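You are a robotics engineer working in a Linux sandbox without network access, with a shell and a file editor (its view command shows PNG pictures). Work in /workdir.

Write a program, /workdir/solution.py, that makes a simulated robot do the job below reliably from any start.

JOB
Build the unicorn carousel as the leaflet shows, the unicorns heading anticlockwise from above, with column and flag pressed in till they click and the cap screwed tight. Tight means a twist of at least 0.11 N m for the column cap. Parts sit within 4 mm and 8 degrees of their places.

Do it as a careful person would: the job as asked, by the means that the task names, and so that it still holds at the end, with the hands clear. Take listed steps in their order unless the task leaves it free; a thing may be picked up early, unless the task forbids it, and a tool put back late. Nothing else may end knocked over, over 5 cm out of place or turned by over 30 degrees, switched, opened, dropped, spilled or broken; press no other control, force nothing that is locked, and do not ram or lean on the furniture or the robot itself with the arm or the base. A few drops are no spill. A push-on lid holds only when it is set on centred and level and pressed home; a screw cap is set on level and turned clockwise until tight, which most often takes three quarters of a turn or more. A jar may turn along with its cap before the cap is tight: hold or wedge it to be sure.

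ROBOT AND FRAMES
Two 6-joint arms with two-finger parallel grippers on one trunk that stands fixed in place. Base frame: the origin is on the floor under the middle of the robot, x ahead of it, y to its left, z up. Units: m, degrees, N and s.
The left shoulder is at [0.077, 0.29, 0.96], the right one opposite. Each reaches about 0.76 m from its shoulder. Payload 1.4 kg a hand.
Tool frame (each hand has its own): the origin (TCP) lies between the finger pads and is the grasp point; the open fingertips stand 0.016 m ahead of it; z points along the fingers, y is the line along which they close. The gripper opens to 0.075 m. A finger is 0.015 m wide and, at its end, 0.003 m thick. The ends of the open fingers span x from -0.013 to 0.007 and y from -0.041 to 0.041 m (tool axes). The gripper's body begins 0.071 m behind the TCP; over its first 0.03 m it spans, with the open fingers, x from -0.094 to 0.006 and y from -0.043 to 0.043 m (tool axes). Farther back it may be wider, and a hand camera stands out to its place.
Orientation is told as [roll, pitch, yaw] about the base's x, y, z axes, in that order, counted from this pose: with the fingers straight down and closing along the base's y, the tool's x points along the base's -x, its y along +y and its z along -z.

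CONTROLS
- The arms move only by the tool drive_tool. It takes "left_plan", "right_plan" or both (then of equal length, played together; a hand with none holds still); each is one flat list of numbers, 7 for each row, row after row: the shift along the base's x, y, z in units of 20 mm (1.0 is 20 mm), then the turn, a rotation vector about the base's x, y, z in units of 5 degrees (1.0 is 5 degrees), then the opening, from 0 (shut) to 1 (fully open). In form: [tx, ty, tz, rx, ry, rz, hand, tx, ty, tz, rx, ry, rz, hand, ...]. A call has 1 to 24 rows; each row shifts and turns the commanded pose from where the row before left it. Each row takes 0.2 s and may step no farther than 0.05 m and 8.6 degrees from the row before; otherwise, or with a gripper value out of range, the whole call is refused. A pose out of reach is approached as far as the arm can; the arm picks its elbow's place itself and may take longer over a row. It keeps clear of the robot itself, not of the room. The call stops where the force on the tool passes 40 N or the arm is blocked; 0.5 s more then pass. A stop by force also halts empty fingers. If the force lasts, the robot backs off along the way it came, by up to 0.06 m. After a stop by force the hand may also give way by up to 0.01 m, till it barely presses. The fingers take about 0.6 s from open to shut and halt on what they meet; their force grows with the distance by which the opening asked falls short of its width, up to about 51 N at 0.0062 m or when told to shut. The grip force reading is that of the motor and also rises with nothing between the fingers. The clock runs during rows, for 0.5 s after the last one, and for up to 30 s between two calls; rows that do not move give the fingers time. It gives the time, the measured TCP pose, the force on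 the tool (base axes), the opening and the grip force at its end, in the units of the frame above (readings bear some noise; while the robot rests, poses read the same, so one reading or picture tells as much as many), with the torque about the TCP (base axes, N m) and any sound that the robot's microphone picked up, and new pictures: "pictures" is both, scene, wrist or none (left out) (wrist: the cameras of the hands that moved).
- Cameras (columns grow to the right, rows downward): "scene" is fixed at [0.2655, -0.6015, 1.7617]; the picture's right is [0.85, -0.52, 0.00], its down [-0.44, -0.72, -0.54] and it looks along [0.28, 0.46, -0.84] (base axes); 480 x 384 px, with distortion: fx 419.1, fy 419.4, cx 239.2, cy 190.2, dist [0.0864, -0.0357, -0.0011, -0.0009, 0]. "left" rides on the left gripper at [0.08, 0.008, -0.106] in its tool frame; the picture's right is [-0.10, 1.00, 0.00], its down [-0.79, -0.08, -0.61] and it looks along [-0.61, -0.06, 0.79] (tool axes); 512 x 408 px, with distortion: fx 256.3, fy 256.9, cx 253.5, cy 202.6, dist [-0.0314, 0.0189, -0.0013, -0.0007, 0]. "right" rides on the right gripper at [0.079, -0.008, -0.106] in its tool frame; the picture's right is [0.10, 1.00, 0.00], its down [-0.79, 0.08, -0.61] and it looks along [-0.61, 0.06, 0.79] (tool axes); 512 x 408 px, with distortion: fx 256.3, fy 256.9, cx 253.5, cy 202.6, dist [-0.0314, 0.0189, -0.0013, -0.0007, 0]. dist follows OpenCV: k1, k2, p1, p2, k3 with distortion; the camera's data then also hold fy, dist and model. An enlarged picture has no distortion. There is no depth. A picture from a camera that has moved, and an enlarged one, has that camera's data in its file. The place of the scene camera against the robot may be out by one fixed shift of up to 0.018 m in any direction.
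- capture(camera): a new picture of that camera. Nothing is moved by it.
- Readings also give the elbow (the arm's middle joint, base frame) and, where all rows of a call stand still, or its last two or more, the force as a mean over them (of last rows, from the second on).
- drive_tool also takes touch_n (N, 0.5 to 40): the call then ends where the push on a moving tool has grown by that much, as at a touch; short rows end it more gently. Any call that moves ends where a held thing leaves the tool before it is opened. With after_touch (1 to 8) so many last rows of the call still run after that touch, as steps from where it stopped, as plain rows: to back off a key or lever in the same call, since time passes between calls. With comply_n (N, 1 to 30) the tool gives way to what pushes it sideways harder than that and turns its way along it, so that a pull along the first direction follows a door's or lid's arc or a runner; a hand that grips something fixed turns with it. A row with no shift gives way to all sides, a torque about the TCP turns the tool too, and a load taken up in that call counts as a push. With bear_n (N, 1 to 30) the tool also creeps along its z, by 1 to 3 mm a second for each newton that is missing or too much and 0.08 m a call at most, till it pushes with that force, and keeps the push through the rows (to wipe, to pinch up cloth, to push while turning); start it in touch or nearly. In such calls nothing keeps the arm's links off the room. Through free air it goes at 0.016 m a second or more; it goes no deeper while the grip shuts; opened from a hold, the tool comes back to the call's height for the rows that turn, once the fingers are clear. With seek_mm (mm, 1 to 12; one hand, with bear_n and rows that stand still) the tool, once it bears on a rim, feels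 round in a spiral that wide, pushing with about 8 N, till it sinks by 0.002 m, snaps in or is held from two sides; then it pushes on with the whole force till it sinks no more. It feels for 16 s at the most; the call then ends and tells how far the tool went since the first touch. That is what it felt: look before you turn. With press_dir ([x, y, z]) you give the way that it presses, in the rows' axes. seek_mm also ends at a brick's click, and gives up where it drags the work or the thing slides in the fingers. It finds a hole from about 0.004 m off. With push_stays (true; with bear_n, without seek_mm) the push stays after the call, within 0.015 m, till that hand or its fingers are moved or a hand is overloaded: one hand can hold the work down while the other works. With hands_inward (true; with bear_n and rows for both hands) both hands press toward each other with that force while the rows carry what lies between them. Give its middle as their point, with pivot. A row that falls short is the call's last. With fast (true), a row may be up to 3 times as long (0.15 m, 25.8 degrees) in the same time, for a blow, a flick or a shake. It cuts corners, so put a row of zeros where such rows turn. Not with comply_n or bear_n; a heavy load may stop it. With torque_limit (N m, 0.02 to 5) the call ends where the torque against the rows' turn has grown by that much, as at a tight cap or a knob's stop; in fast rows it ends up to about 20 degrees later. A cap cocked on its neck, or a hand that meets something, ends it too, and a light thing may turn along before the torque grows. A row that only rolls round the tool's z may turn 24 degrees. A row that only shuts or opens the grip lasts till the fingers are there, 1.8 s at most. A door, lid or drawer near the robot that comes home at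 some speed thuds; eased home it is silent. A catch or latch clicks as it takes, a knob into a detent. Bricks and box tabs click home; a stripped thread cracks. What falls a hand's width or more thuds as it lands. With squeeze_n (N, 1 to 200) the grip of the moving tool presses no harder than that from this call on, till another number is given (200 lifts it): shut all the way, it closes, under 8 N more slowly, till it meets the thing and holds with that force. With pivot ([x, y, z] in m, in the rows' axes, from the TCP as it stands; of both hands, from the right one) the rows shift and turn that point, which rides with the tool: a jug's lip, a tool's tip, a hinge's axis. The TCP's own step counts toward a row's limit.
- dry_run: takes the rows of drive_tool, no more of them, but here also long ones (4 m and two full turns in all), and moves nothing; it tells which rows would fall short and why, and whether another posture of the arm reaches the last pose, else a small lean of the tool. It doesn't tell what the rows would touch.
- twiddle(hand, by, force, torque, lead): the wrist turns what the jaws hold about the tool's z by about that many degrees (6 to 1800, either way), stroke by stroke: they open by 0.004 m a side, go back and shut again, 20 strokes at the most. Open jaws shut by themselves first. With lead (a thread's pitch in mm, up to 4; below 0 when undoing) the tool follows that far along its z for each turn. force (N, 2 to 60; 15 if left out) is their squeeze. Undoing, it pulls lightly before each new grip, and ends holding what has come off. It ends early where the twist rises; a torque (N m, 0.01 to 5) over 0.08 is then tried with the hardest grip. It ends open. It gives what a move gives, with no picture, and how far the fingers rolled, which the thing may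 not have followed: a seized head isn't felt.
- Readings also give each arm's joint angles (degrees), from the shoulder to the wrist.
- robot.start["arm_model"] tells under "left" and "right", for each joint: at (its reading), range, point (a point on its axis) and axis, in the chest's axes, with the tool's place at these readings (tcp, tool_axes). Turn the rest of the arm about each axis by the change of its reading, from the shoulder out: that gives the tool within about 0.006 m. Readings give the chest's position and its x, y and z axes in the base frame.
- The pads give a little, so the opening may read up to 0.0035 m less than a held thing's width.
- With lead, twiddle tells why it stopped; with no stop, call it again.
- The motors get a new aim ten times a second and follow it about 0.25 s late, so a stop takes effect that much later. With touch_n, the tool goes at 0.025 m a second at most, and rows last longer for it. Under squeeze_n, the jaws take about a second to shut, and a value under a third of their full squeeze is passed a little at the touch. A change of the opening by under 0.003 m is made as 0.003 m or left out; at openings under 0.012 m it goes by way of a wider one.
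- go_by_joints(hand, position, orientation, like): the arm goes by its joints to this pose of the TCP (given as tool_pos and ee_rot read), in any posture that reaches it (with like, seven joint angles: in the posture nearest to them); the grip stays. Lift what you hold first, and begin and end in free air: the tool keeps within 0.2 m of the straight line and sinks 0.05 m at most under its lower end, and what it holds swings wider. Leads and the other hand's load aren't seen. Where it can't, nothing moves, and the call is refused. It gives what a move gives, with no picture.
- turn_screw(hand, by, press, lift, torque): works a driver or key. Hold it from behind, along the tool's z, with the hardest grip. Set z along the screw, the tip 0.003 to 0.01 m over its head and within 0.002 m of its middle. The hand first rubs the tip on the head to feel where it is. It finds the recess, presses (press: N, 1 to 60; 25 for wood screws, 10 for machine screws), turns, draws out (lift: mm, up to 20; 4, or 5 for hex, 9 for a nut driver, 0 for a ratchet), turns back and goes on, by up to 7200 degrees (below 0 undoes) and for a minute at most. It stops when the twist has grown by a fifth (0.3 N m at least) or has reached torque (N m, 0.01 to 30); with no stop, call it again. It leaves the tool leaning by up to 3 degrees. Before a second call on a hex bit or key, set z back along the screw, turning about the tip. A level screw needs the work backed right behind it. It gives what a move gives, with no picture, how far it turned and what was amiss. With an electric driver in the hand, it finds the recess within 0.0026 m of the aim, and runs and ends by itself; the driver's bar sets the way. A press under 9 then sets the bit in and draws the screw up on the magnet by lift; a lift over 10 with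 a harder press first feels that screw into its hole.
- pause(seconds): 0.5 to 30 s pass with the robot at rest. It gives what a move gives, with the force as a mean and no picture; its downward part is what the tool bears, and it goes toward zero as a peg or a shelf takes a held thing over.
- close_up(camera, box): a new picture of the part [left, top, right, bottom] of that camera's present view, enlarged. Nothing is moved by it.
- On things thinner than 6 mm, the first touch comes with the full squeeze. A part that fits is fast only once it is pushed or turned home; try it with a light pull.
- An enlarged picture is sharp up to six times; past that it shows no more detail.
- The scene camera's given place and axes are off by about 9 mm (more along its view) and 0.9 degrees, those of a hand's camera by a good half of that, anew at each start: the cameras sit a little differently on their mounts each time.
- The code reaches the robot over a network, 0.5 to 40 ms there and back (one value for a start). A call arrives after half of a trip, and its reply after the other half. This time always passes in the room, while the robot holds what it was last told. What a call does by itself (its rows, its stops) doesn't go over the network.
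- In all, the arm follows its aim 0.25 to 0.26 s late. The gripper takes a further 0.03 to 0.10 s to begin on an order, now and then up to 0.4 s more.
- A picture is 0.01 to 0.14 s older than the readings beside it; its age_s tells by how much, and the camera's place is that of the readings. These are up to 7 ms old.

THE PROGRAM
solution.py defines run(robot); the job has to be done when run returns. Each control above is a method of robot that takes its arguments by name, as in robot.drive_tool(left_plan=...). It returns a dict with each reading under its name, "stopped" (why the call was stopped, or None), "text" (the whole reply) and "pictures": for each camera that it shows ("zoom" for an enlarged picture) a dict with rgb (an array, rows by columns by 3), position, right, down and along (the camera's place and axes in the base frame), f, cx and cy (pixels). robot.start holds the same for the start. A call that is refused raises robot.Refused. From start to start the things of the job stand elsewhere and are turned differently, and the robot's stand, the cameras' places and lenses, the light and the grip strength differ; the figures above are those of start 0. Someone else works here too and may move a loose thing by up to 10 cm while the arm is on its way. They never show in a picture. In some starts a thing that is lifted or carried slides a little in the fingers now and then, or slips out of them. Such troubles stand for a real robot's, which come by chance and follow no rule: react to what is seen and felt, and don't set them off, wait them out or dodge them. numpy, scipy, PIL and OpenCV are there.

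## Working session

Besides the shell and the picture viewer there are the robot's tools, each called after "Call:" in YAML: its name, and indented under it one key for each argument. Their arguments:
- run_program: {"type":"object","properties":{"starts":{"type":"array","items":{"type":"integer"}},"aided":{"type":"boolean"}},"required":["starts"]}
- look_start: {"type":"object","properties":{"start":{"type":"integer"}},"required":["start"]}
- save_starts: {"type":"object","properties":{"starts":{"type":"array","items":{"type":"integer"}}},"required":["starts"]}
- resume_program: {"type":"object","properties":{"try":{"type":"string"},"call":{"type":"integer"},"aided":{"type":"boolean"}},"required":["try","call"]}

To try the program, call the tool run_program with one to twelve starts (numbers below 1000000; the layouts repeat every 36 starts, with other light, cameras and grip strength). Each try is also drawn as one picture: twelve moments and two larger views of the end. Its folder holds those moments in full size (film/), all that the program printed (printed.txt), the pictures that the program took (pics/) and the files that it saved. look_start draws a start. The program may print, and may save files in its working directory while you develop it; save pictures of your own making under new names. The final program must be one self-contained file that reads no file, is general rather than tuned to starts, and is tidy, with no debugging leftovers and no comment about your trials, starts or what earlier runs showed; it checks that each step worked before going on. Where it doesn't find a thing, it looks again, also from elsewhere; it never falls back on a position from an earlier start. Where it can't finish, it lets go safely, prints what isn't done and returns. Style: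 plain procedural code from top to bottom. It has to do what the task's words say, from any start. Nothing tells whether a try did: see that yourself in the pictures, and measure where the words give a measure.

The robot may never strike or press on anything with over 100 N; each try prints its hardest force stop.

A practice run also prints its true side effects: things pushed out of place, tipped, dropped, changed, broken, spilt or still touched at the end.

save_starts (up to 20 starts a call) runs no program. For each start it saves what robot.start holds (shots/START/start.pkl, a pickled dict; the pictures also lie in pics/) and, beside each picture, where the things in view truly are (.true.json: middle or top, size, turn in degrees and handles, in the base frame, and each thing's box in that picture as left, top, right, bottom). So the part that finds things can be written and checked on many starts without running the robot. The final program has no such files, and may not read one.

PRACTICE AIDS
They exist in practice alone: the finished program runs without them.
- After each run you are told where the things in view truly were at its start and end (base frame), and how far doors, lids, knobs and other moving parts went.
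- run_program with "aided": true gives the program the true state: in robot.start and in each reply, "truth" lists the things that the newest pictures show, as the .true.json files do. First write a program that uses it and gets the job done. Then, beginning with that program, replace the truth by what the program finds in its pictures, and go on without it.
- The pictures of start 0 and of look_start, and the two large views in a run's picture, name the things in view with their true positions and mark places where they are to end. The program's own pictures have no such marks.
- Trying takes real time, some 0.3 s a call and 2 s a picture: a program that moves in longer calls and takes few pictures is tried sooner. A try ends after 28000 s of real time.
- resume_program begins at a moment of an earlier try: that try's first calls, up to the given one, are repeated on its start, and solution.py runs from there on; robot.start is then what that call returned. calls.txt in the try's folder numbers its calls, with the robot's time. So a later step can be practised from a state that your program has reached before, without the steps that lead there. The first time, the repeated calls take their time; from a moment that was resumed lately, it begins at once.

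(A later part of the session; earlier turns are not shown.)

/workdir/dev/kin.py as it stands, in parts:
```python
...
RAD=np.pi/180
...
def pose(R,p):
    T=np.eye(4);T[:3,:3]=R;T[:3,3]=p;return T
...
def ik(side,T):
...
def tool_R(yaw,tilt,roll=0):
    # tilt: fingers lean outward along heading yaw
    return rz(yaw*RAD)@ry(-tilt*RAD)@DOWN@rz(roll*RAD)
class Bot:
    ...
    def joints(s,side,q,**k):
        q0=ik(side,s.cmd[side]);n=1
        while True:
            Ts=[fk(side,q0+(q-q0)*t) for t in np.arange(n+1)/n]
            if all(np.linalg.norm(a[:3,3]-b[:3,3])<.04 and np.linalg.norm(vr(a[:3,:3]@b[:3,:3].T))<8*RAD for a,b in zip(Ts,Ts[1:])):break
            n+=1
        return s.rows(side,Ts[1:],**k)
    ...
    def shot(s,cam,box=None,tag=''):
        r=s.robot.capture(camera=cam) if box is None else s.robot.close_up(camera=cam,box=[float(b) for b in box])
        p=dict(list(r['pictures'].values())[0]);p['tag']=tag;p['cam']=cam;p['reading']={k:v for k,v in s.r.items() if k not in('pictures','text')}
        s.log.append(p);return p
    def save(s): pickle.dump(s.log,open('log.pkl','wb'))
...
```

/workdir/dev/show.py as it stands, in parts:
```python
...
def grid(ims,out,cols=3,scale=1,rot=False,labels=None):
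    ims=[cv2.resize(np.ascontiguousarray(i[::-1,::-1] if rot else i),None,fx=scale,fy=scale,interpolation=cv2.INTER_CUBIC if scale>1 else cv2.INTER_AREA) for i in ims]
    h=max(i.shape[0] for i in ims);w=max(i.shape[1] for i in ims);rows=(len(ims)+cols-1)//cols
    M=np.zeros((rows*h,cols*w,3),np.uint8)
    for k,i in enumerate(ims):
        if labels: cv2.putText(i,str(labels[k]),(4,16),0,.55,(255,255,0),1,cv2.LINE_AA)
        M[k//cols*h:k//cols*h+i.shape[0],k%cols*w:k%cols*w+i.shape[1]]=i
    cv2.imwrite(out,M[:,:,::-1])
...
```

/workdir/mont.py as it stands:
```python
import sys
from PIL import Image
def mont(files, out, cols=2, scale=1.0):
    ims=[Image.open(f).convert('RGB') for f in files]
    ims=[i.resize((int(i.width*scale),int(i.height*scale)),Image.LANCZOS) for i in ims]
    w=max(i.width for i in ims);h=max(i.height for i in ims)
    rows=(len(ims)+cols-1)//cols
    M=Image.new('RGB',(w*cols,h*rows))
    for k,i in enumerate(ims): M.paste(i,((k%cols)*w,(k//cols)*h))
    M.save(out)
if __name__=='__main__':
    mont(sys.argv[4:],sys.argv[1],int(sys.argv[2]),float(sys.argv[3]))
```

```bash
cd /workdir; cat dev/kin.py; cat dev/fit.py; cat dev/show.py
```

```text
import numpy as np, pickle, time
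from scipy.spatial.transform import Rotation as Rot
np.set_printoptions(precision=4,suppress=True,linewidth=170)
RAD=np.pi/180
DOWN=np.diag([-1.,1,-1])
def rx(a): c,s=np.cos(a),np.sin(a); return np.array([[1,0,0],[0,c,-s],[0,s,c]])
def ry(a): c,s=np.cos(a),np.sin(a); return np.array([[c,0,s],[0,1,0],[-s,0,c]])
def rz(a): c,s=np.cos(a),np.sin(a); return np.array([[c,-s,0],[s,c,0],[0,0,1]])
def rv(v): return Rot.from_rotvec(v).as_matrix()
def vr(R): return Rot.from_matrix(R).as_rotvec()
def pose(R,p):
    T=np.eye(4);T[:3,:3]=R;T[:3,3]=p;return T
def inv(T): return pose(T[:3,:3].T,-T[:3,:3].T@T[:3,3])
def unit(v): v=np.asarray(v,float); return v/np.linalg.norm(v)
SG={'left':1,'right':-1}
FORE=np.hypot(.06,.245); FA=np.arctan2(.06,.245)
LO=np.array([-148,-88,2,-88,-88,-118])*RAD; HI=np.array([148,118,175,88,88,118])*RAD
def frames(side,q):
    T=pose(rz(q[0]),[.06,.3*SG[side],.96]);out=[T]
    for R,p in ((ry(q[1]),[.02,0,0]),(ry(q[2]),[0,0,.264]),(ry(q[3]),[-.06,0,.245]),(rx(q[4]),[0,0,.074]),(rz(q[5]),[0,0,0]),(np.eye(3),[.044,0,.1663])):
        T=T@pose(R,p);out.append(T)
    return out
def fk(side,q): return frames(side,q)[-1]
def ik(side,T):
    R=T[:3,:3];w=T[:3,3]-R@[.044,0,.1663]-[.06,.3*SG[side],.96]
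    a=np.arctan2(w[1],w[0]);M=rz(-a)@R
    e=np.arcsin(np.clip(-M[1,2],-1,1));th=np.arctan2(M[0,2],M[2,2]);f=np.arctan2(M[1,0],M[1,1])
    if th<-np.pi/2: th+=2*np.pi
    u=np.hypot(w[0],w[1])-.02-.074*np.sin(th);v=w[2]-.074*np.cos(th);d=np.hypot(u,v)
    c=(d*d-.264**2-FORE**2)/(2*.264*FORE)
    if abs(c)>1: return None
    el=np.arccos(c);b=np.arctan2(u,v)-np.arctan2(FORE*np.sin(el),.264+FORE*c)
    return np.array([a,b,el+FA,th-b-el-FA,e,f])
def ok(q,m=1): return q is not None and (q>LO+m*RAD).all() and (q<HI-m*RAD).all()
def read_pose(r,side):
    return pose(Rot.from_euler('xyz',r[side+'_ee_rot'],degrees=True).as_matrix()@DOWN,r[side+'_tool_pos'])
def read_q(r,side):
    j=np.array(r[side+'_joint angles']);s=-SG[side]
    return np.array([s*j[0],j[1],j[3],j[4],s*(j[5]-90),s*j[6]])*RAD
def cam_pose(p): return pose(np.c_[p['right'],p['down'],p['along']],p['position'])
def jac(side,q):
    F=frames(side,q);p=F[-1][:3,3];J=np.zeros((6,6))
    for i,k in enumerate((2,1,1,1,0,2)):
        a=F[i][:3,k];J[:3,i]=np.cross(a,p-F[i][:3,3]);J[3:,i]=a
    return J
def tool_R(yaw,tilt,roll=0):
    # tilt: fingers lean outward along heading yaw
    return rz(yaw*RAD)@ry(-tilt*RAD)@DOWN@rz(roll*RAD)
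class Bot:
    def __init__(s,robot):
        s.robot=robot;s.r=robot.start
        s.cmd={k:read_pose(s.r,k) for k in SG};s.g={k:1. for k in SG}
        s.log=[]
        s.mount={k:inv(s.cmd[k])@cam_pose(s.r['pictures'][k]) for k in SG if k in s.r.get('pictures',{})}
    def T(s,side): return read_pose(s.r,side)
    def rows(s,side,Ts,g=None,**k):
        if g is not None: s.g[side]=g
        for i in range(0,len(Ts),24):
            plan=[]
            for T in Ts[i:i+24]:
                c=s.cmd[side]
                plan+=list((T[:3,3]-c[:3,3])/.02)+list(vr(T[:3,:3]@c[:3,:3].T)/RAD/5)+[s.g[side]]
                s.cmd[side]=T
            s.r=s.robot.drive_tool(**{side+'_plan':[float(x) for x in plan]},**k)
            if s.r['stopped']:
                print('STOP',s.r['stopped']);s.cmd[side]=s.T(side);break
        return s.r
    def line(s,side,T,step=.03,ang=7,**k):
        c=s.cmd[side];d=T[:3,3]-c[:3,3];w=vr(T[:3,:3]@c[:3,:3].T)
        n=max(1,int(np.ceil(max(np.linalg.norm(d)/step,np.linalg.norm(w)/RAD/ang))))
        return s.rows(side,[pose(rv(w*t)@c[:3,:3],c[:3,3]+d*t) for t in np.arange(1,n+1)/n],**k)
    def joints(s,side,q,**k):
        q0=ik(side,s.cmd[side]);n=1
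        while True:
            Ts=[fk(side,q0+(q-q0)*t) for t in np.arange(n+1)/n]
            if all(np.linalg.norm(a[:3,3]-b[:3,3])<.04 and np.linalg.norm(vr(a[:3,:3]@b[:3,:3].T))<8*RAD for a,b in zip(Ts,Ts[1:])):break
            n+=1
        return s.rows(side,Ts[1:],**k)
    def grip(s,side,g,**k): return s.rows(side,[s.cmd[side]],g=g,**k)
    def shot(s,cam,box=None,tag=''):
        r=s.robot.capture(camera=cam) if box is None else s.robot.close_up(camera=cam,box=[float(b) for b in box])
        p=dict(list(r['pictures'].values())[0]);p['tag']=tag;p['cam']=cam;p['reading']={k:v for k,v in s.r.items() if k not in('pictures','text')}
        s.log.append(p);return p
    def save(s): pickle.dump(s.log,open('log.pkl','wb'))
def project(p,X,T=None):
    T=cam_pose(p) if T is None else T
    c=(np.atleast_2d(X)-T[:3,3])@T[:3,:3];x=c[:,0]/c[:,2];y=c[:,1]/c[:,2]
    if 'dist' in p:
        k1,k2,p1,p2,k3=p['dist'];r=x*x+y*y;f=1+k1*r+k2*r*r
        x,y=x*f+2*p1*x*y+p2*(r+2*x*x),y*f+p1*(r+2*y*y)+2*p2*x*y
    return np.c_[p['cx']+p['f']*x,p['cy']+p.get('fy',p['f'])*y]
from kin import *
import cv2
MM=1e-3
def lathe(profile, at=(0,0), faces=True):
    """profile rows: r, z (mm), and whether that rim is a visible edge; anticlockwise in the r-z plane."""
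    p=np.array([(*q,1)[:3] for q in profile],float);p[:,:2]*=MM
    step=np.diff(p[:,:2],axis=0);normal=np.c_[step[:,1],-step[:,0]]/np.linalg.norm(step,axis=1)[:,None]
    out=np.r_[normal[:1],normal[1:]+normal[:-1],normal[-1:]];out/=np.linalg.norm(out,axis=1)[:,None]
    c=np.tile(np.array(at)*MM,(len(p),1))
    F=np.c_[c[1:],p[:-1,:2],p[1:,:2]]
    return dict(faces=F if faces else F[:0],rims=np.c_[c,p[:,:2],out][(p[:,2]>0)&(p[:,0]>0)],lines=np.zeros((0,9)))
def join(*shapes): return {k:np.concatenate([s[k] for s in shapes]) for k in shapes[0]}
def hidden(faces,P,eye):
    d=eye-P;hit=np.zeros(len(P),bool)
    with np.errstate(all='ignore'):
        for cx,cy,r0,z0,r1,z1 in faces:
            x,y=P[:,0]-cx,P[:,1]-cy
            if abs(z1-z0)<1e-6:
                t=(z0-P[:,2])/d[:,2];r=np.hypot(x+t*d[:,0],y+t*d[:,1])
                hit|=(t>0)&(t<1)&((r-r0)*(r-r1)<0);continue
            k=(r1-r0)/(z1-z0);r=r0+k*(P[:,2]-z0);s=k*d[:,2]
            a=d[:,0]**2+d[:,1]**2-s*s;b=x*d[:,0]+y*d[:,1]-r*s;root=np.sqrt(b*b-a*(x*x+y*y-r*r))
            for t in ((-b-root)/a,(-b+root)/a):
                z=P[:,2]+t*d[:,2];hit|=(t>0)&(t<1)&((z-z0)*(z-z1)<0)
    return hit
def outline(shape,eye,gap):
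    rows=[]
    for i,(cx,cy,r,z,nr,nz) in enumerate(shape['rims']):
        n=int(np.clip(2*np.pi*r/gap,12,120));a=np.arange(n)*2*np.pi/n;c,s=np.cos(a),np.sin(a)
        rows.append(np.c_[cx+r*c,cy+r*s,z+0*a,-s,c,0*a,nr*c,nr*s,nz+0*a,i+0*a])
    for i,(cx,cy,r0,z0,r1,z1) in enumerate(shape['faces']):
        if z1-z0<2*MM: continue
        rho=np.hypot(eye[0]-cx,eye[1]-cy);k=(r1-r0)/(z1-z0);c=(r0+k*(eye[2]-z0))/rho
        if abs(c)>.95: continue
        n=int(np.clip((z1-z0)/gap,2,40));t=(np.arange(n)+.5)/n;r=r0+t*(r1-r0)
        for a in np.arctan2(eye[1]-cy,eye[0]-cx)+np.array([1,-1])*np.arccos(c):
            co,si=np.cos(a),np.sin(a)
            rows.append(np.c_[cx+r*co,cy+r*si,z0+t*(z1-z0),np.tile([k*co,k*si,1,co,si,-k,100+i],(n,1))])
    A=np.concatenate(rows);A=A[~hidden(shape['faces'],A[:,:3]+.25*MM*A[:,6:9],eye)]
    return A[:,:3],A[:,3:6],A[:,9].astype(int)
def xf(T,P): return P@T[:3,:3].T+T[:3,3]
def pix(pic,C,X):
    c=(np.atleast_2d(X)-C[:3,3])@C[:3,:3]
    return c[:,:2]/np.maximum(c[:,2:],1e-3)*pic['f']+[pic['cx'],pic['cy']]
def sample(im,u): return cv2.remap(im,u[...,0].astype(np.float32),u[...,1].astype(np.float32),cv2.INTER_LINEAR,borderMode=cv2.BORDER_REPLICATE)
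def prep(pic):
    if 'im' not in pic: pic['im']=cv2.GaussianBlur(pic['rgb'].astype(np.float32),(0,0),.8)
    return pic['im']
def drawn(pic,C,shape,T,px=5):
    eye=xf(inv(T),C[:3,3]);P,D,ids=outline(shape,eye,px*np.linalg.norm(eye)/pic['f'])
    u=pix(pic,C,xf(T,P));t=pix(pic,C,xf(T,P+D*1e-4))-u;t/=np.linalg.norm(t,axis=1)[:,None]+1e-12
    h,w=pic['rgb'].shape[:2];keep=(u>3).all(1)&(u<[w-4,h-4]).all(1)
    return P[keep],u[keep],np.c_[-t[:,1],t[:,0]][keep],ids[keep]
def edges(pic,C,shape,T,reach):
    P,u,n,ids=drawn(pic,C,shape,T)
    s=np.arange(-reach-1,reach+1.01,.5);t=np.c_[n[:,1],-n[:,0]]
    prof=sum(sample(prep(pic),u[:,None]+s[None,:,None]*n[:,None]+k*t[:,None]) for k in (-1,0,1))/3
    g=np.linalg.norm(prof[:,2:]-prof[:,:-2],axis=2);g=cv2.GaussianBlur(g,(5,1),1.);s=s[1:-1]
    a,b,c=g[:,:-2],g[:,1:-1],g[:,2:]
    peak=np.where((b>a)&(b>=c),b,0);top=np.argsort(-peak,1)[:,:3];take=lambda m:np.take_along_axis(m,top,1)
    at=s[1:-1][top]+.25*take(a-c)/np.minimum(take(a-2*b+c),-1e-6)
    power=take(peak);power[power<np.maximum(2.5,.2*power[:,:1])]=0
    return dict(P=P,n=n,at=at+np.sum(n*u,1)[:,None],power=power,pic=pic,ids=ids)
def misfit(cue,C,T):
    r=np.sum(cue['n']*pix(cue['pic'],C,xf(T,cue['P'])),1)[:,None]-cue['at']
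    k=np.argmin(np.where(cue['power']>0,abs(r),1e3),1)[:,None]
    p=np.take_along_axis(cue['power'],k,1)[:,0]
    return np.where(p>0,np.take_along_axis(r,k,1)[:,0],50.),p
def skew(v): return np.array([[0,-v[2],v[1]],[v[2],0,-v[0]],[-v[1],v[0],0]])
def adjust(poses,free,cues,priors,scales):
    ix={k:slice(6*i,6*i+6) for i,k in enumerate(free)};N=6*len(free)
    for scale in scales:
        H=np.eye(N)*1e-3;g=np.zeros(N)
        for cam,part,cue in cues:
            C,T=poses[cam],poses[part];r,p=misfit(cue,C,T);X=xf(T,cue['P']);c=(X-C[:3,3])@C[:3,:3];n=cue['n']
            G=(np.c_[n,-np.sum(n*c[:,:2],1)/c[:,2]]*cue['pic']['f']/c[:,2:])@C[:3,:3].T
            J=np.zeros((len(r),N))
            if part in ix: J[:,ix[part]]=np.c_[G,np.cross(X-T[:3,3],G)]
            if cam in ix: J[:,ix[cam]]=-np.c_[G,np.cross(X-C[:3,3],G)]
            w=np.minimum(p/12,1)/(1+(r/scale)**2)**2
            H+=J.T@(J*w[:,None]);g+=J.T@(w*r)
        for name,ref,T0,sig in priors:
            A=T0 if ref is None else poses[ref]@T0;T=poses[name];R=A[:3,:3].T
            r=np.r_[R@(T[:3,3]-A[:3,3]),R@vr(T[:3,:3]@A[:3,:3].T)]/sig
            J=np.zeros((6,N));B=np.kron(np.eye(2),R)
            if name in ix: J[:,ix[name]]=B
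            if ref in ix: M=B.copy();M[:3,3:]=-R@skew(A[:3,3]-poses[ref][:3,3]);J[:,ix[ref]]=-M
            J/=np.array(sig)[:,None];H+=J.T@J;g+=J.T@r
        step=-np.linalg.solve(H,g)
        for k in free:
            d=step[ix[k]];poses[k]=pose(rv(d[3:])@poses[k][:3,:3],poses[k][:3,3]+d[:3])
    return H
def overlay(pic,C,items,z=2):
    im=cv2.resize(pic['rgb'],None,fx=z,fy=z,interpolation=cv2.INTER_CUBIC)
    for shape,T in items:
        P,u,n,_=drawn(pic,C,shape,T)
        for x in u: cv2.circle(im,tuple(np.round(((x+.5)*z-.5)*16).astype(int)),14,(255,255,0),-1,cv2.LINE_AA,4)
    return im
def deck(R=75,h=12,ro=25,ri=22.3,H=31,hr=3.7,pr=55,cr=4.5):
    return join(lathe([(0,0),(R,0,0),(R,h),(ro,h),(ro,H),(ri,H),(ri,h,0),(cr,h),(cr,0,0)]),
      *[lathe([(hr+1,h,0),(hr,h)],(pr*np.cos(a),pr*np.sin(a)),False) for a in np.arange(4)*np.pi/2])
def best_shift(pic,C,items,reach):
    if 'maps' not in pic:
        im=prep(pic);gx,gy=cv2.Sobel(im,-1,1,0,scale=.125),cv2.Sobel(im,-1,0,1,scale=.125)
        xx,xy,yy=(gx*gx).sum(2),(gx*gy).sum(2),(gy*gy).sum(2);total=xx+yy+25
        pic['maps']=[cv2.GaussianBlur((((xx*c*c+2*xy*c*s+yy*s*s)/total)**3).astype(np.float32),(0,0),1.2) for c,s in ((np.cos(a),np.sin(a)) for a in np.arange(12)*np.pi/12)]
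    maps=[np.pad(m,reach) for m in pic['maps']];score=np.zeros((2*reach+1,)*2,np.float32);N=0
    for shape,T in items:
        _,u,n,_=drawn(pic,C,shape,T);N+=len(u)
        for (x,y),k in zip(np.round(u).astype(int),np.round(np.arctan2(n[:,1],n[:,0])*12/np.pi).astype(int)%12):
            score+=maps[k][y:y+2*reach+1,x:x+2*reach+1]
    y,x=np.unravel_index(score.argmax(),score.shape)
    return np.array([x,y])-reach,score.max()/max(N,1)
def slide(pic,C,X,shift):
    return C[:3,:3]@np.r_[shift,0]*xf(inv(C),X)[2]/pic['f']
def locate_cam(p,C,items,reach=45):
    poses={'c':C.copy(),**{i:T for i,(s,T) in enumerate(items)}}
    sh,sc=best_shift(p,C,items,reach);poses['c'][:3,3]-=slide(p,C,items[0][1][:3,3],sh)
    for r,scales in ((12,(8,6,4)),(8,(4,3,2)),(4,(2,1,.7)),(3,(.7,.7))):
        cues=[('c',i,edges(p,poses['c'],s,T,r)) for i,(s,T) in enumerate(items)]
        H=adjust(poses,['c'],cues,[('c',None,C,[.02]*3+[.07]*3)],scales)
    r=np.concatenate([misfit(c,poses['c'],poses[i])[0] for _,i,c in cues])
    return poses['c'],H,np.mean(abs(r)<1),np.median(abs(r)),cues
import sys,pickle,numpy as np,cv2
def grid(ims,out,cols=3,scale=1,rot=False,labels=None):
    ims=[cv2.resize(np.ascontiguousarray(i[::-1,::-1] if rot else i),None,fx=scale,fy=scale,interpolation=cv2.INTER_CUBIC if scale>1 else cv2.INTER_AREA) for i in ims]
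    h=max(i.shape[0] for i in ims);w=max(i.shape[1] for i in ims);rows=(len(ims)+cols-1)//cols
    M=np.zeros((rows*h,cols*w,3),np.uint8)
    for k,i in enumerate(ims):
        if labels: cv2.putText(i,str(labels[k]),(4,16),0,.55,(255,255,0),1,cv2.LINE_AA)
        M[k//cols*h:k//cols*h+i.shape[0],k%cols*w:k%cols*w+i.shape[1]]=i
    cv2.imwrite(out,M[:,:,::-1])
if __name__=='__main__':
    L=pickle.load(open(sys.argv[1],'rb'));idx=eval(sys.argv[2])
    grid([L[i]['rgb'] for i in idx],'/tmp/a.png',int(sys.argv[3]),float(sys.argv[4]),rot=len(sys.argv)>5,labels=[f"{i} {L[i]['tag']}" for i in idx])
```

```bash
cd /workdir; ls start0/pics runs/002_start0 shots/0 shots/0/pics; cat solution.py | head -70; cat shots/0/pics/*scene*.true.json | head -c 4000
```

```text
runs/002_start0:
calls.txt
film
film.png
leaf.png
leaf1.png
leaf2.png
leaf3.png
leaf4.png
mid.png
pics
printed.txt
solution.py
tray1.png
tray2.png

shots/0:
pics
start.pkl

shots/0/pics:
000_left.json
000_left.png
000_left.true.json
000_right.json
000_right.png
000_right.true.json
000_scene.json
000_scene.png
000_scene.true.json

start0/pics:
000_left.json
000_left.png
000_right.json
000_right.png
000_scene.json
000_scene.png
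import sys; sys.path.insert(0,'/workdir/dev')
from kin import *
def run(robot):
    B=Bot(robot);rng=np.random.default_rng(0);seen={}
    def note(r):
        for t in r.get('truth',[]): seen[(t['name'],tuple(t['centre']))]=t
    note(robot.start)
    def look(side,tgt,size,tag,elev,az,dist=.3):
        # camera line of sight: az deg heading, elev deg below horizontal
        d=np.array([np.cos(az*RAD)*np.cos(elev*RAD),np.sin(az*RAD)*np.cos(elev*RAD),-np.sin(elev*RAD)]);best=None
        for i in range(3000):
            R=tool_R(az+rng.uniform(-30,30),rng.uniform(-10,70),rng.uniform(-30,30));C=pose(R,[0,0,0])@B.mount[side]
            v=C[:3,:3].T@d;v=v[:2]/v[2]
            if not(abs(v[0])<.5 and -.6<v[1]<-.25): continue
            T=pose(R,np.array(tgt)-d*rng.uniform(dist,dist+.12)-C[:3,3]);q=ik(side,T)
            if ok(q,3) and T[2,3]>.895 and (T@B.mount[side])[2,3]>.9 and (T@B.mount[side])[0,3]>.18: best=q;break
        if best is None: print('none',tag,elev,az);return
        note(B.joints(side,best,pictures='wrist'));C=B.T(side)@B.mount[side];p=dict(robot.start['pictures'][side]);u=project(p,tgt,C)[0]
        w=max(86,256*size/np.linalg.norm(C[:3,3]-tgt)*1.3+25)
        r=robot.close_up(camera=side,box=[float(x) for x in (max(0,u[0]-w/2),max(0,u[1]-w*.4),u[0]+w/2,u[1]+w*.4)]);note(r)
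        p=dict(r['pictures']['zoom']);p.update(tag=tag,cam=side,reading={k:v for k,v in B.r.items() if k not in('pictures','text')},tgt=tgt);B.log.append(p)
    for n,c in (('striped column',(.447,-.142,.761)),('column cap',(.415,.132,.75)),('roof crown',(.515,.385,.752)),('roof flag',(.583,.178,.755))): seen[(n,c)]={}
    seen0=list(seen);at=lambda n,i=0:sorted([k[1] for k in seen0 if k[0]==n],key=lambda c:c[1])[i]
    B.joints('left',np.array([20,-10,100,70,0,0])*RAD)
    for n,sz in (('carousel base',.13),('bearing disc',.05),('striped column',.17),('long straw',.04),('short straw',.03),('carousel deck',.06),('carousel pole',.13)):
        for el,az in ((30,15),(55,0),(40,40)): look('right',at(n),sz,n,el,az)
    B.joints('right',np.array([-20,-10,100,70,0,0])*RAD)
    for n,sz in (('striped canopy',.16),('column cap',.04),('roof crown',.04),('roof flag',.07),('foam unicorn',.07)):
        for el,az in ((30,-15),(55,0),(40,-40)): look('left',at(n),sz,n,el,az)
    for el,az in ((30,-90),(50,-90),(35,-60),(75,-40)): look('left',at('foam unicorn',3),.07,'uni',el,az)
    names=set()
    for k,t in seen.items():
        if t and k[0] not in names: print(t);names.add(k[0])
    B.save()
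{"time_s": 0.0, "things": [{"name": "carousel base", "centre": [0.592, -0.027, 0.763], "size": [0.124, 0.124, 0.046], "yaw": -73.0, "tilt": 0, "foot_top_z": [0.74, 0.786], "box": [203, 159, 246, 198]}, {"name": "bearing disc", "centre": [0.679, -0.226, 0.754], "size": [0.05, 0.05, 0.01], "yaw": -39.0, "tilt": 0, "foot_top_z": [0.749, 0.759], "box": [279, 207, 299, 226]}, {"name": "carousel deck", "centre": [0.736, -0.44, 0.764], "size": [0.15, 0.15, 0.031], "yaw": -144.0, "tilt": 0, "foot_top_z": [0.749, 0.78], "box": [326, 241, 389, 301]}, {"name": "carousel pole", "centre": [0.544, -0.281, 0.811], "size": [0.006, 0.006, 0.124], "yaw": -89.0, "tilt": 2, "foot_top_z": [0.749, 0.873], "box": [257, 237, 262, 254]}, {"name": "long straw", "centre": [0.427, -0.12, 0.76], "size": [0.012, 0.012, 0.04], "yaw": -94.0, "tilt": 0, "foot_top_z": [0.74, 0.78], "box": [185, 222, 191, 234]}, {"name": "foam unicorn", "centre": [0.502, 0.33, 0.779], "size": [0.064, 0.012, 0.061], "yaw": -175.0, "tilt": 0, "foot_top_z": [0.749, 0.81], "box": [132, 99, 152, 114]}, {"name": "carousel pole", "centre": [0.545, -0.331, 0.811], "size": [0.006, 0.006, 0.124], "yaw": -89.0, "tilt": 2, "foot_top_z": [0.749, 0.873], "box": [268, 254, 275, 271]}, {"name": "short straw", "centre": [0.4, -0.39, 0.749], "size": [0.012, 0.012, 0.019], "yaw": -148.0, "tilt": 0, "foot_top_z": [0.74, 0.759]}, {"name": "foam unicorn", "centre": [0.507, 0.28, 0.779], "size": [0.064, 0.012, 0.061], "yaw": -175.0, "tilt": 0, "foot_top_z": [0.749, 0.81], "box": [140, 108, 160, 124]}, {"name": "carousel pole", "centre": [0.546, -0.381, 0.811], "size": [0.006, 0.006, 0.124], "yaw": -89.0, "tilt": 2, "foot_top_z": [0.749, 0.873], "box": [280, 271, 287, 288]}, {"name": "long straw", "centre": [0.564, -0.197, 0.745], "size": [0.012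, 0.012, 0.04], "yaw": -1.0, "tilt": 90, "foot_top_z": [0.738, 0.753], "box": [242, 221, 253, 236]}, {"name": "foam unicorn", "centre": [0.511, 0.23, 0.779], "size": [0.064, 0.012, 0.061], "yaw": -175.0, "tilt": 0, "foot_top_z": [0.749, 0.81], "box": [148, 118, 168, 135]}, {"name": "carousel pole", "centre": [0.547, -0.431, 0.811], "size": [0.006, 0.006, 0.124], "yaw": -89.0, "tilt": 2, "foot_top_z": [0.749, 0.873], "box": [292, 290, 300, 305]}, {"name": "short straw", "centre": [0.572, -0.488, 0.758], "size": [0.012, 0.012, 0.019], "yaw": -89.0, "tilt": 0, "foot_top_z": [0.749, 0.768], "box": [313, 317, 319, 325]}, {"name": "foam unicorn", "centre": [0.516, 0.18, 0.779], "size": [0.064, 0.012, 0.061], "yaw": -175.0, "tilt": 0, "foot_top_z": [0.749, 0.81], "box": [157, 129, 177, 145]}, {"name": "striped canopy", "centre": [0.682, 0.376, 0.775], "size": [0.16, 0.16, 0.056], "yaw": -94.0, "tilt": 5, "foot_top_z": [0.738, 0.811], "box": [162, 61, 211, 98]}]}
```

View /workdir/start0/pics/000_scene.png

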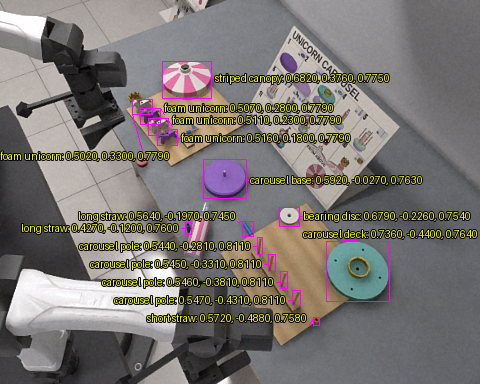

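```bash
cd /workdir; python3 -c "
import cv2
for n in ['leaf','leaf1','leaf2','leaf3','leaf4']:
    print(n,cv2.imread('runs/002_start0/%s.png'%n).shape)
"; python3 mont.py /tmp/a.png 2 1.6 runs/002_start0/leaf[1-4].png
```

```text
leaf (384, 480, 3)
leaf1 (384, 480, 3)
leaf2 (384, 480, 3)
leaf3 (384, 480, 3)
leaf4 (384, 480, 3)
```

View /tmp/a.png

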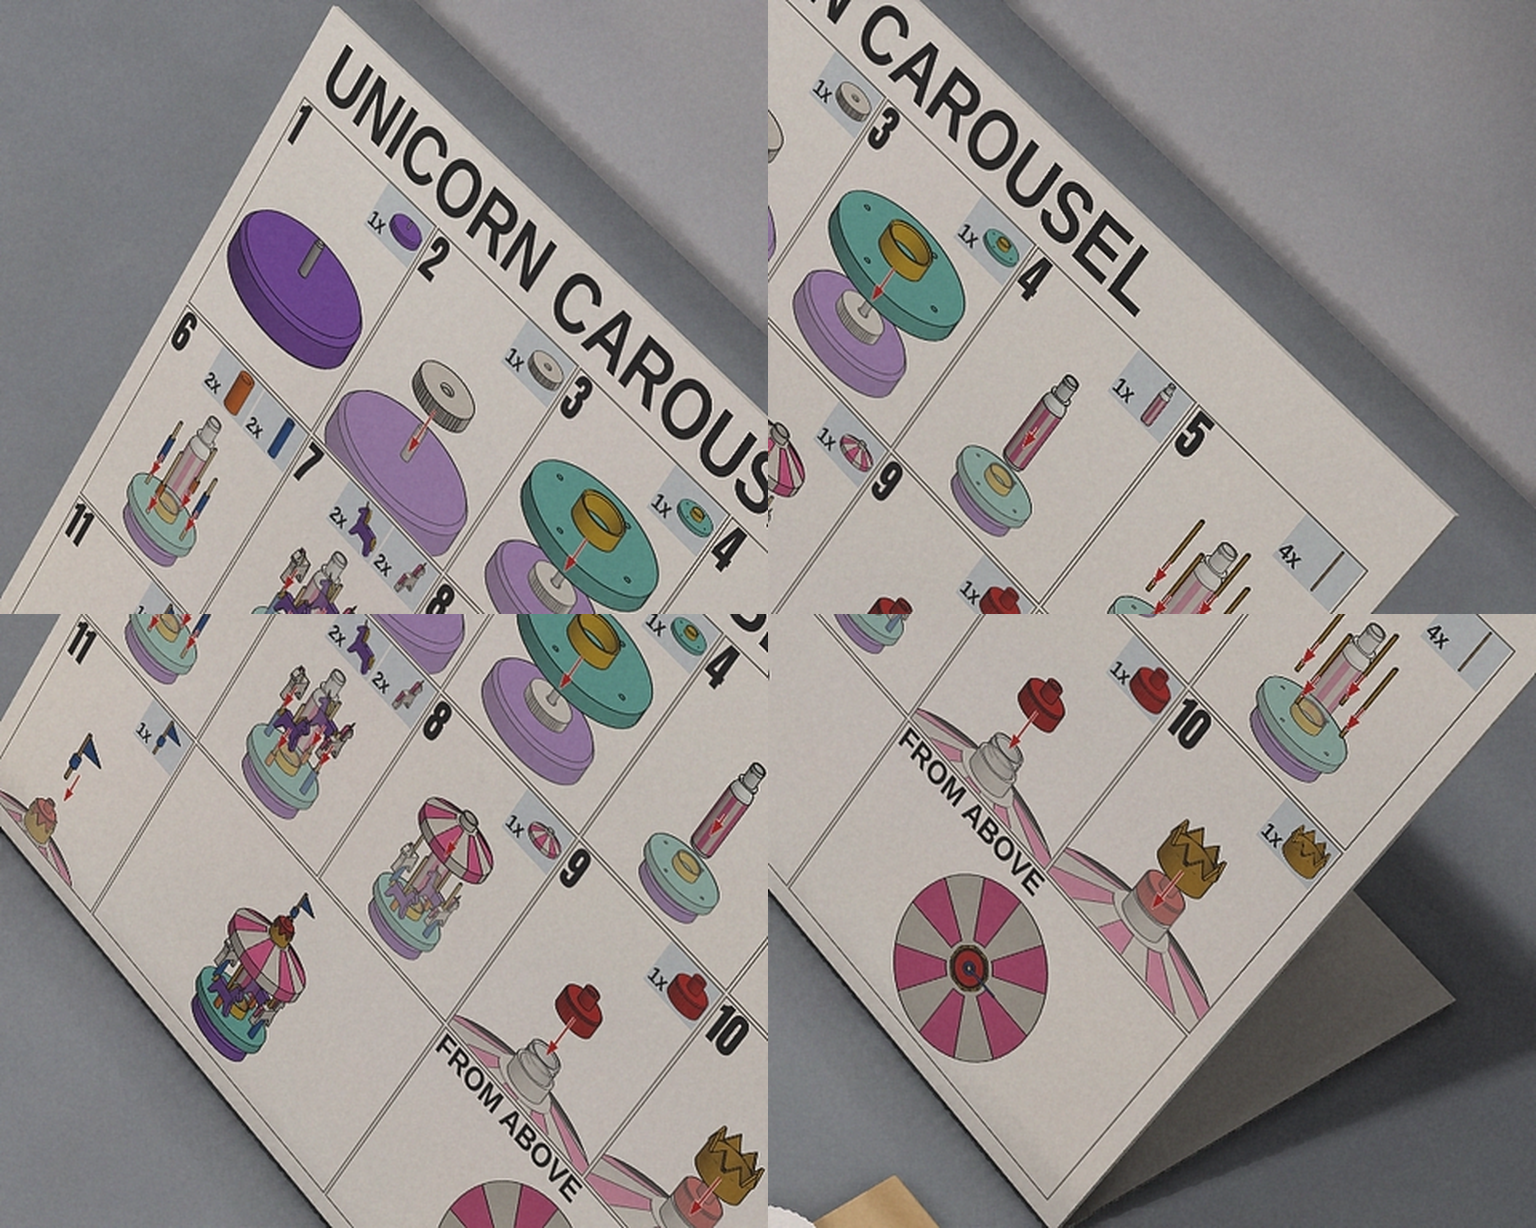

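```bash
cd /workdir; cat > solution.py <<'EOF'
import sys; sys.path.insert(0,'/workdir/dev')
from kin import *
def run(robot):
    B=Bot(robot)
    base=[t for t in robot.start['truth'] if t['name']=='carousel base']
    c=np.array(base[0]['centre']) if base else np.array([.5,0,.76])
    B.joints('left',np.array([30,-10,100,70,0,0])*RAD)
    T=pose(tool_R(25,20),[c[0]+.0,c[1]-.1,.93]);q=ik('right',T);print(q/RAD if q is not None else None)
    B.joints('right',q)
    B.shot('right',tag='wide')
    for y in (20,90,160):
        for x in (110,200,290):
            B.shot('right',box=(x,y,x+110,y+88),tag=f'{x},{y}')
    B.save()
EOF
```

```text
(no output)
```

Call:
run_program:
  starts: [0]
  aided: true

```text
start 0: the program crashed; ended at 2 s after 1 calls; force stops 0; side effects: none; picture: runs/011_start0/film.png
truly, at the start (base frame, m): carousel base middle [0.592, -0.027, 0.763], turned -73.0 degrees; bearing disc middle [0.679, -0.226, 0.754], turned -39.0 degrees; carousel deck middle [0.736, -0.44, 0.764], turned -144.0 degrees; carousel pole middle [0.544, -0.281, 0.811], turned -89.0 degrees; long straw middle [0.427, -0.12, 0.76], turned -94.0 degrees; foam unicorn middle [0.502, 0.33, 0.779], turned -175.0 degrees; carousel pole middle [0.545, -0.331, 0.811], turned -89.0 degrees; short straw middle [0.4, -0.39, 0.749], turned -148.0 degrees; foam unicorn middle [0.507, 0.28, 0.779], turned -175.0 degrees; carousel pole middle [0.546, -0.381, 0.811], turned -89.0 degrees; long straw middle [0.564, -0.197, 0.745], turned -1.0 degrees; foam unicorn middle [0.511, 0.23, 0.779], turned -175.0 degrees; carousel pole middle [0.547, -0.431, 0.811], turned -89.0 degrees; short straw middle [0.572, -0.488, 0.758], turned -89.0 degrees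; foam unicorn middle [0.516, 0.18, 0.779], turned -175.0 degrees; striped canopy middle [0.682, 0.376, 0.775], turned -94.0 degrees
truly, at the end (base frame, m): carousel base middle [0.592, -0.027, 0.763], turned -73.0 degrees; bearing disc middle [0.679, -0.226, 0.754], turned -39.0 degrees; carousel deck middle [0.736, -0.44, 0.764], turned -144.0 degrees; carousel pole middle [0.544, -0.281, 0.811], turned -89.0 degrees; long straw middle [0.427, -0.12, 0.76], turned -94.0 degrees; foam unicorn middle [0.502, 0.33, 0.779], turned -175.0 degrees; carousel pole middle [0.545, -0.331, 0.811], turned -89.0 degrees; short straw middle [0.4, -0.39, 0.749], turned -148.0 degrees; foam unicorn middle [0.507, 0.28, 0.779], turned -175.0 degrees; carousel pole middle [0.546, -0.381, 0.811], turned -89.0 degrees; long straw middle [0.564, -0.197, 0.745], turned -1.0 degrees; foam unicorn middle [0.511, 0.23, 0.779], turned -175.0 degrees; carousel pole middle [0.547, -0.431, 0.811], turned -89.0 degrees; short straw middle [0.572, -0.488, 0.758], turned -89.0 degrees; foam unicorn middle [0.516, 0.18, 0.779], turned -175.0 degrees; striped canopy middle [0.682, 0.376, 0.775], turned -94.0 degrees
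None
Traceback (most recent call last):
  File "solution.py", line 9, in run
    B.joints('right',q)
    ~~~~~~~~^^^^^^^^^^^
  File "/workdir/dev/kin.py", line 75, in joints
    Ts=[fk(side,q0+(q-q0)*t) for t in np.arange(n+1)/n]
                    ~^~~
TypeError: unsupported operand type(s) for -: 'NoneType' and 'float'
```

```bash
cd /workdir; sed -i "s/T=pose(tool_R(25,20),\[c\[0\]+.0,c\[1\]-.1,.93\])/T=pose(tool_R(25,35),[c[0]-.02,c[1]-.12,.95])/" solution.py; python3 -c "
import sys; sys.path.insert(0,'dev')
from kin import *
print(ik('right',pose(tool_R(25,35),[.572,-.147,.95]))/RAD)"
```

```text
[15.5982 37.7052 65.2652 42.3928 -5.3764 -7.7243]
```

Call:
run_program:
  starts: [0]
  aided: true

```text
start 0: the program ran to its end; ended at 6 s after 12 calls; force stops 0; side effects: none; picture: runs/012_start0/film.png
truly, at the start (base frame, m): carousel base middle [0.592, -0.027, 0.763], turned -73.0 degrees; bearing disc middle [0.679, -0.226, 0.754], turned -39.0 degrees; carousel deck middle [0.736, -0.44, 0.764], turned -144.0 degrees; carousel pole middle [0.544, -0.281, 0.811], turned -89.0 degrees; long straw middle [0.427, -0.12, 0.76], turned -94.0 degrees; foam unicorn middle [0.502, 0.33, 0.779], turned -175.0 degrees; carousel pole middle [0.545, -0.331, 0.811], turned -89.0 degrees; short straw middle [0.4, -0.39, 0.749], turned -148.0 degrees; foam unicorn middle [0.507, 0.28, 0.779], turned -175.0 degrees; carousel pole middle [0.546, -0.381, 0.811], turned -89.0 degrees; long straw middle [0.564, -0.197, 0.745], turned -1.0 degrees; foam unicorn middle [0.511, 0.23, 0.779], turned -175.0 degrees; carousel pole middle [0.547, -0.431, 0.811], turned -89.0 degrees; short straw middle [0.572, -0.488, 0.758], turned -89.0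 degrees; foam unicorn middle [0.516, 0.18, 0.779], turned -175.0 degrees; striped canopy middle [0.682, 0.376, 0.775], turned -94.0 degrees
truly, at the end (base frame, m): carousel base middle [0.592, -0.027, 0.763], turned -73.0 degrees; bearing disc middle [0.679, -0.226, 0.754], turned -39.0 degrees; carousel deck middle [0.736, -0.44, 0.764], turned -144.0 degrees; carousel pole middle [0.544, -0.281, 0.811], turned -89.0 degrees; long straw middle [0.427, -0.12, 0.76], turned -94.0 degrees; foam unicorn middle [0.502, 0.33, 0.779], turned -175.0 degrees; carousel pole middle [0.545, -0.331, 0.811], turned -89.0 degrees; short straw middle [0.4, -0.39, 0.749], turned -148.0 degrees; foam unicorn middle [0.507, 0.28, 0.779], turned -175.0 degrees; carousel pole middle [0.546, -0.381, 0.811], turned -89.0 degrees; long straw middle [0.564, -0.197, 0.745], turned -1.0 degrees; foam unicorn middle [0.511, 0.23, 0.779], turned -175.0 degrees; carousel pole middle [0.547, -0.431, 0.811], turned -89.0 degrees; short straw middle [0.572, -0.488, 0.758], turned -89.0 degrees; foam unicorn middle [0.516, 0.18, 0.779], turned -175.0 degrees; striped canopy middle [0.682, 0.376, 0.775], turned -94.0 degrees
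[15.5982 37.7052 65.2652 42.3928 -5.3764 -7.7243]
```

```bash
cd /workdir; python3 dev/show.py runs/012_start0/log.pkl "[0,9,8,7,6,5,4,3,2]" 3 1 rot
```

```text
(no output)
```

View /tmp/a.png

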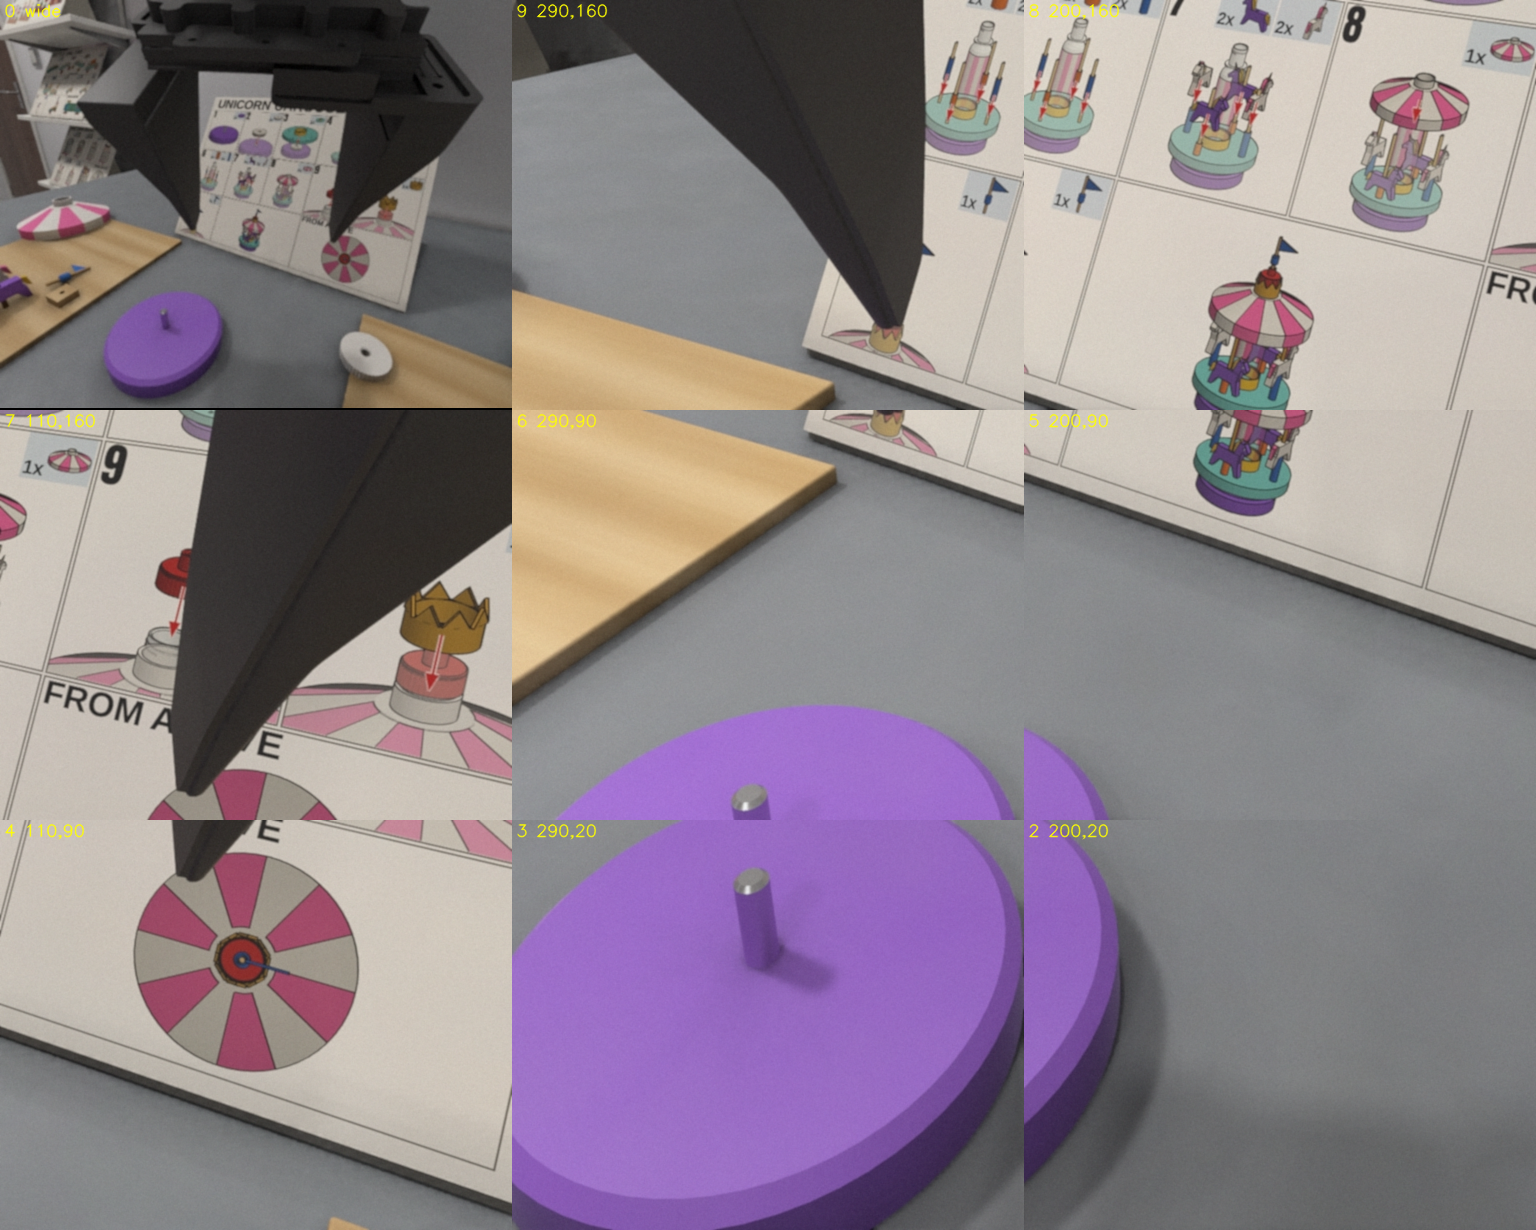

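```bash
cd /workdir; python3 -c "
import pickle,cv2,numpy as np
L=pickle.load(open('runs/012_start0/log.pkl','rb'))
a=L[8]['rgb'][::-1,::-1];b=L[5]['rgb'][::-1,::-1]
ims=[a[30:200,130:260],a[65:235,310:460],a[230:408,160:300],b[0:120,160:290],a[10:160,0:90]]
import sys;sys.path.insert(0,'dev')
from show import grid
grid(ims,'/tmp/a.png',3,3.4)
"
```

```text
(no output)
```

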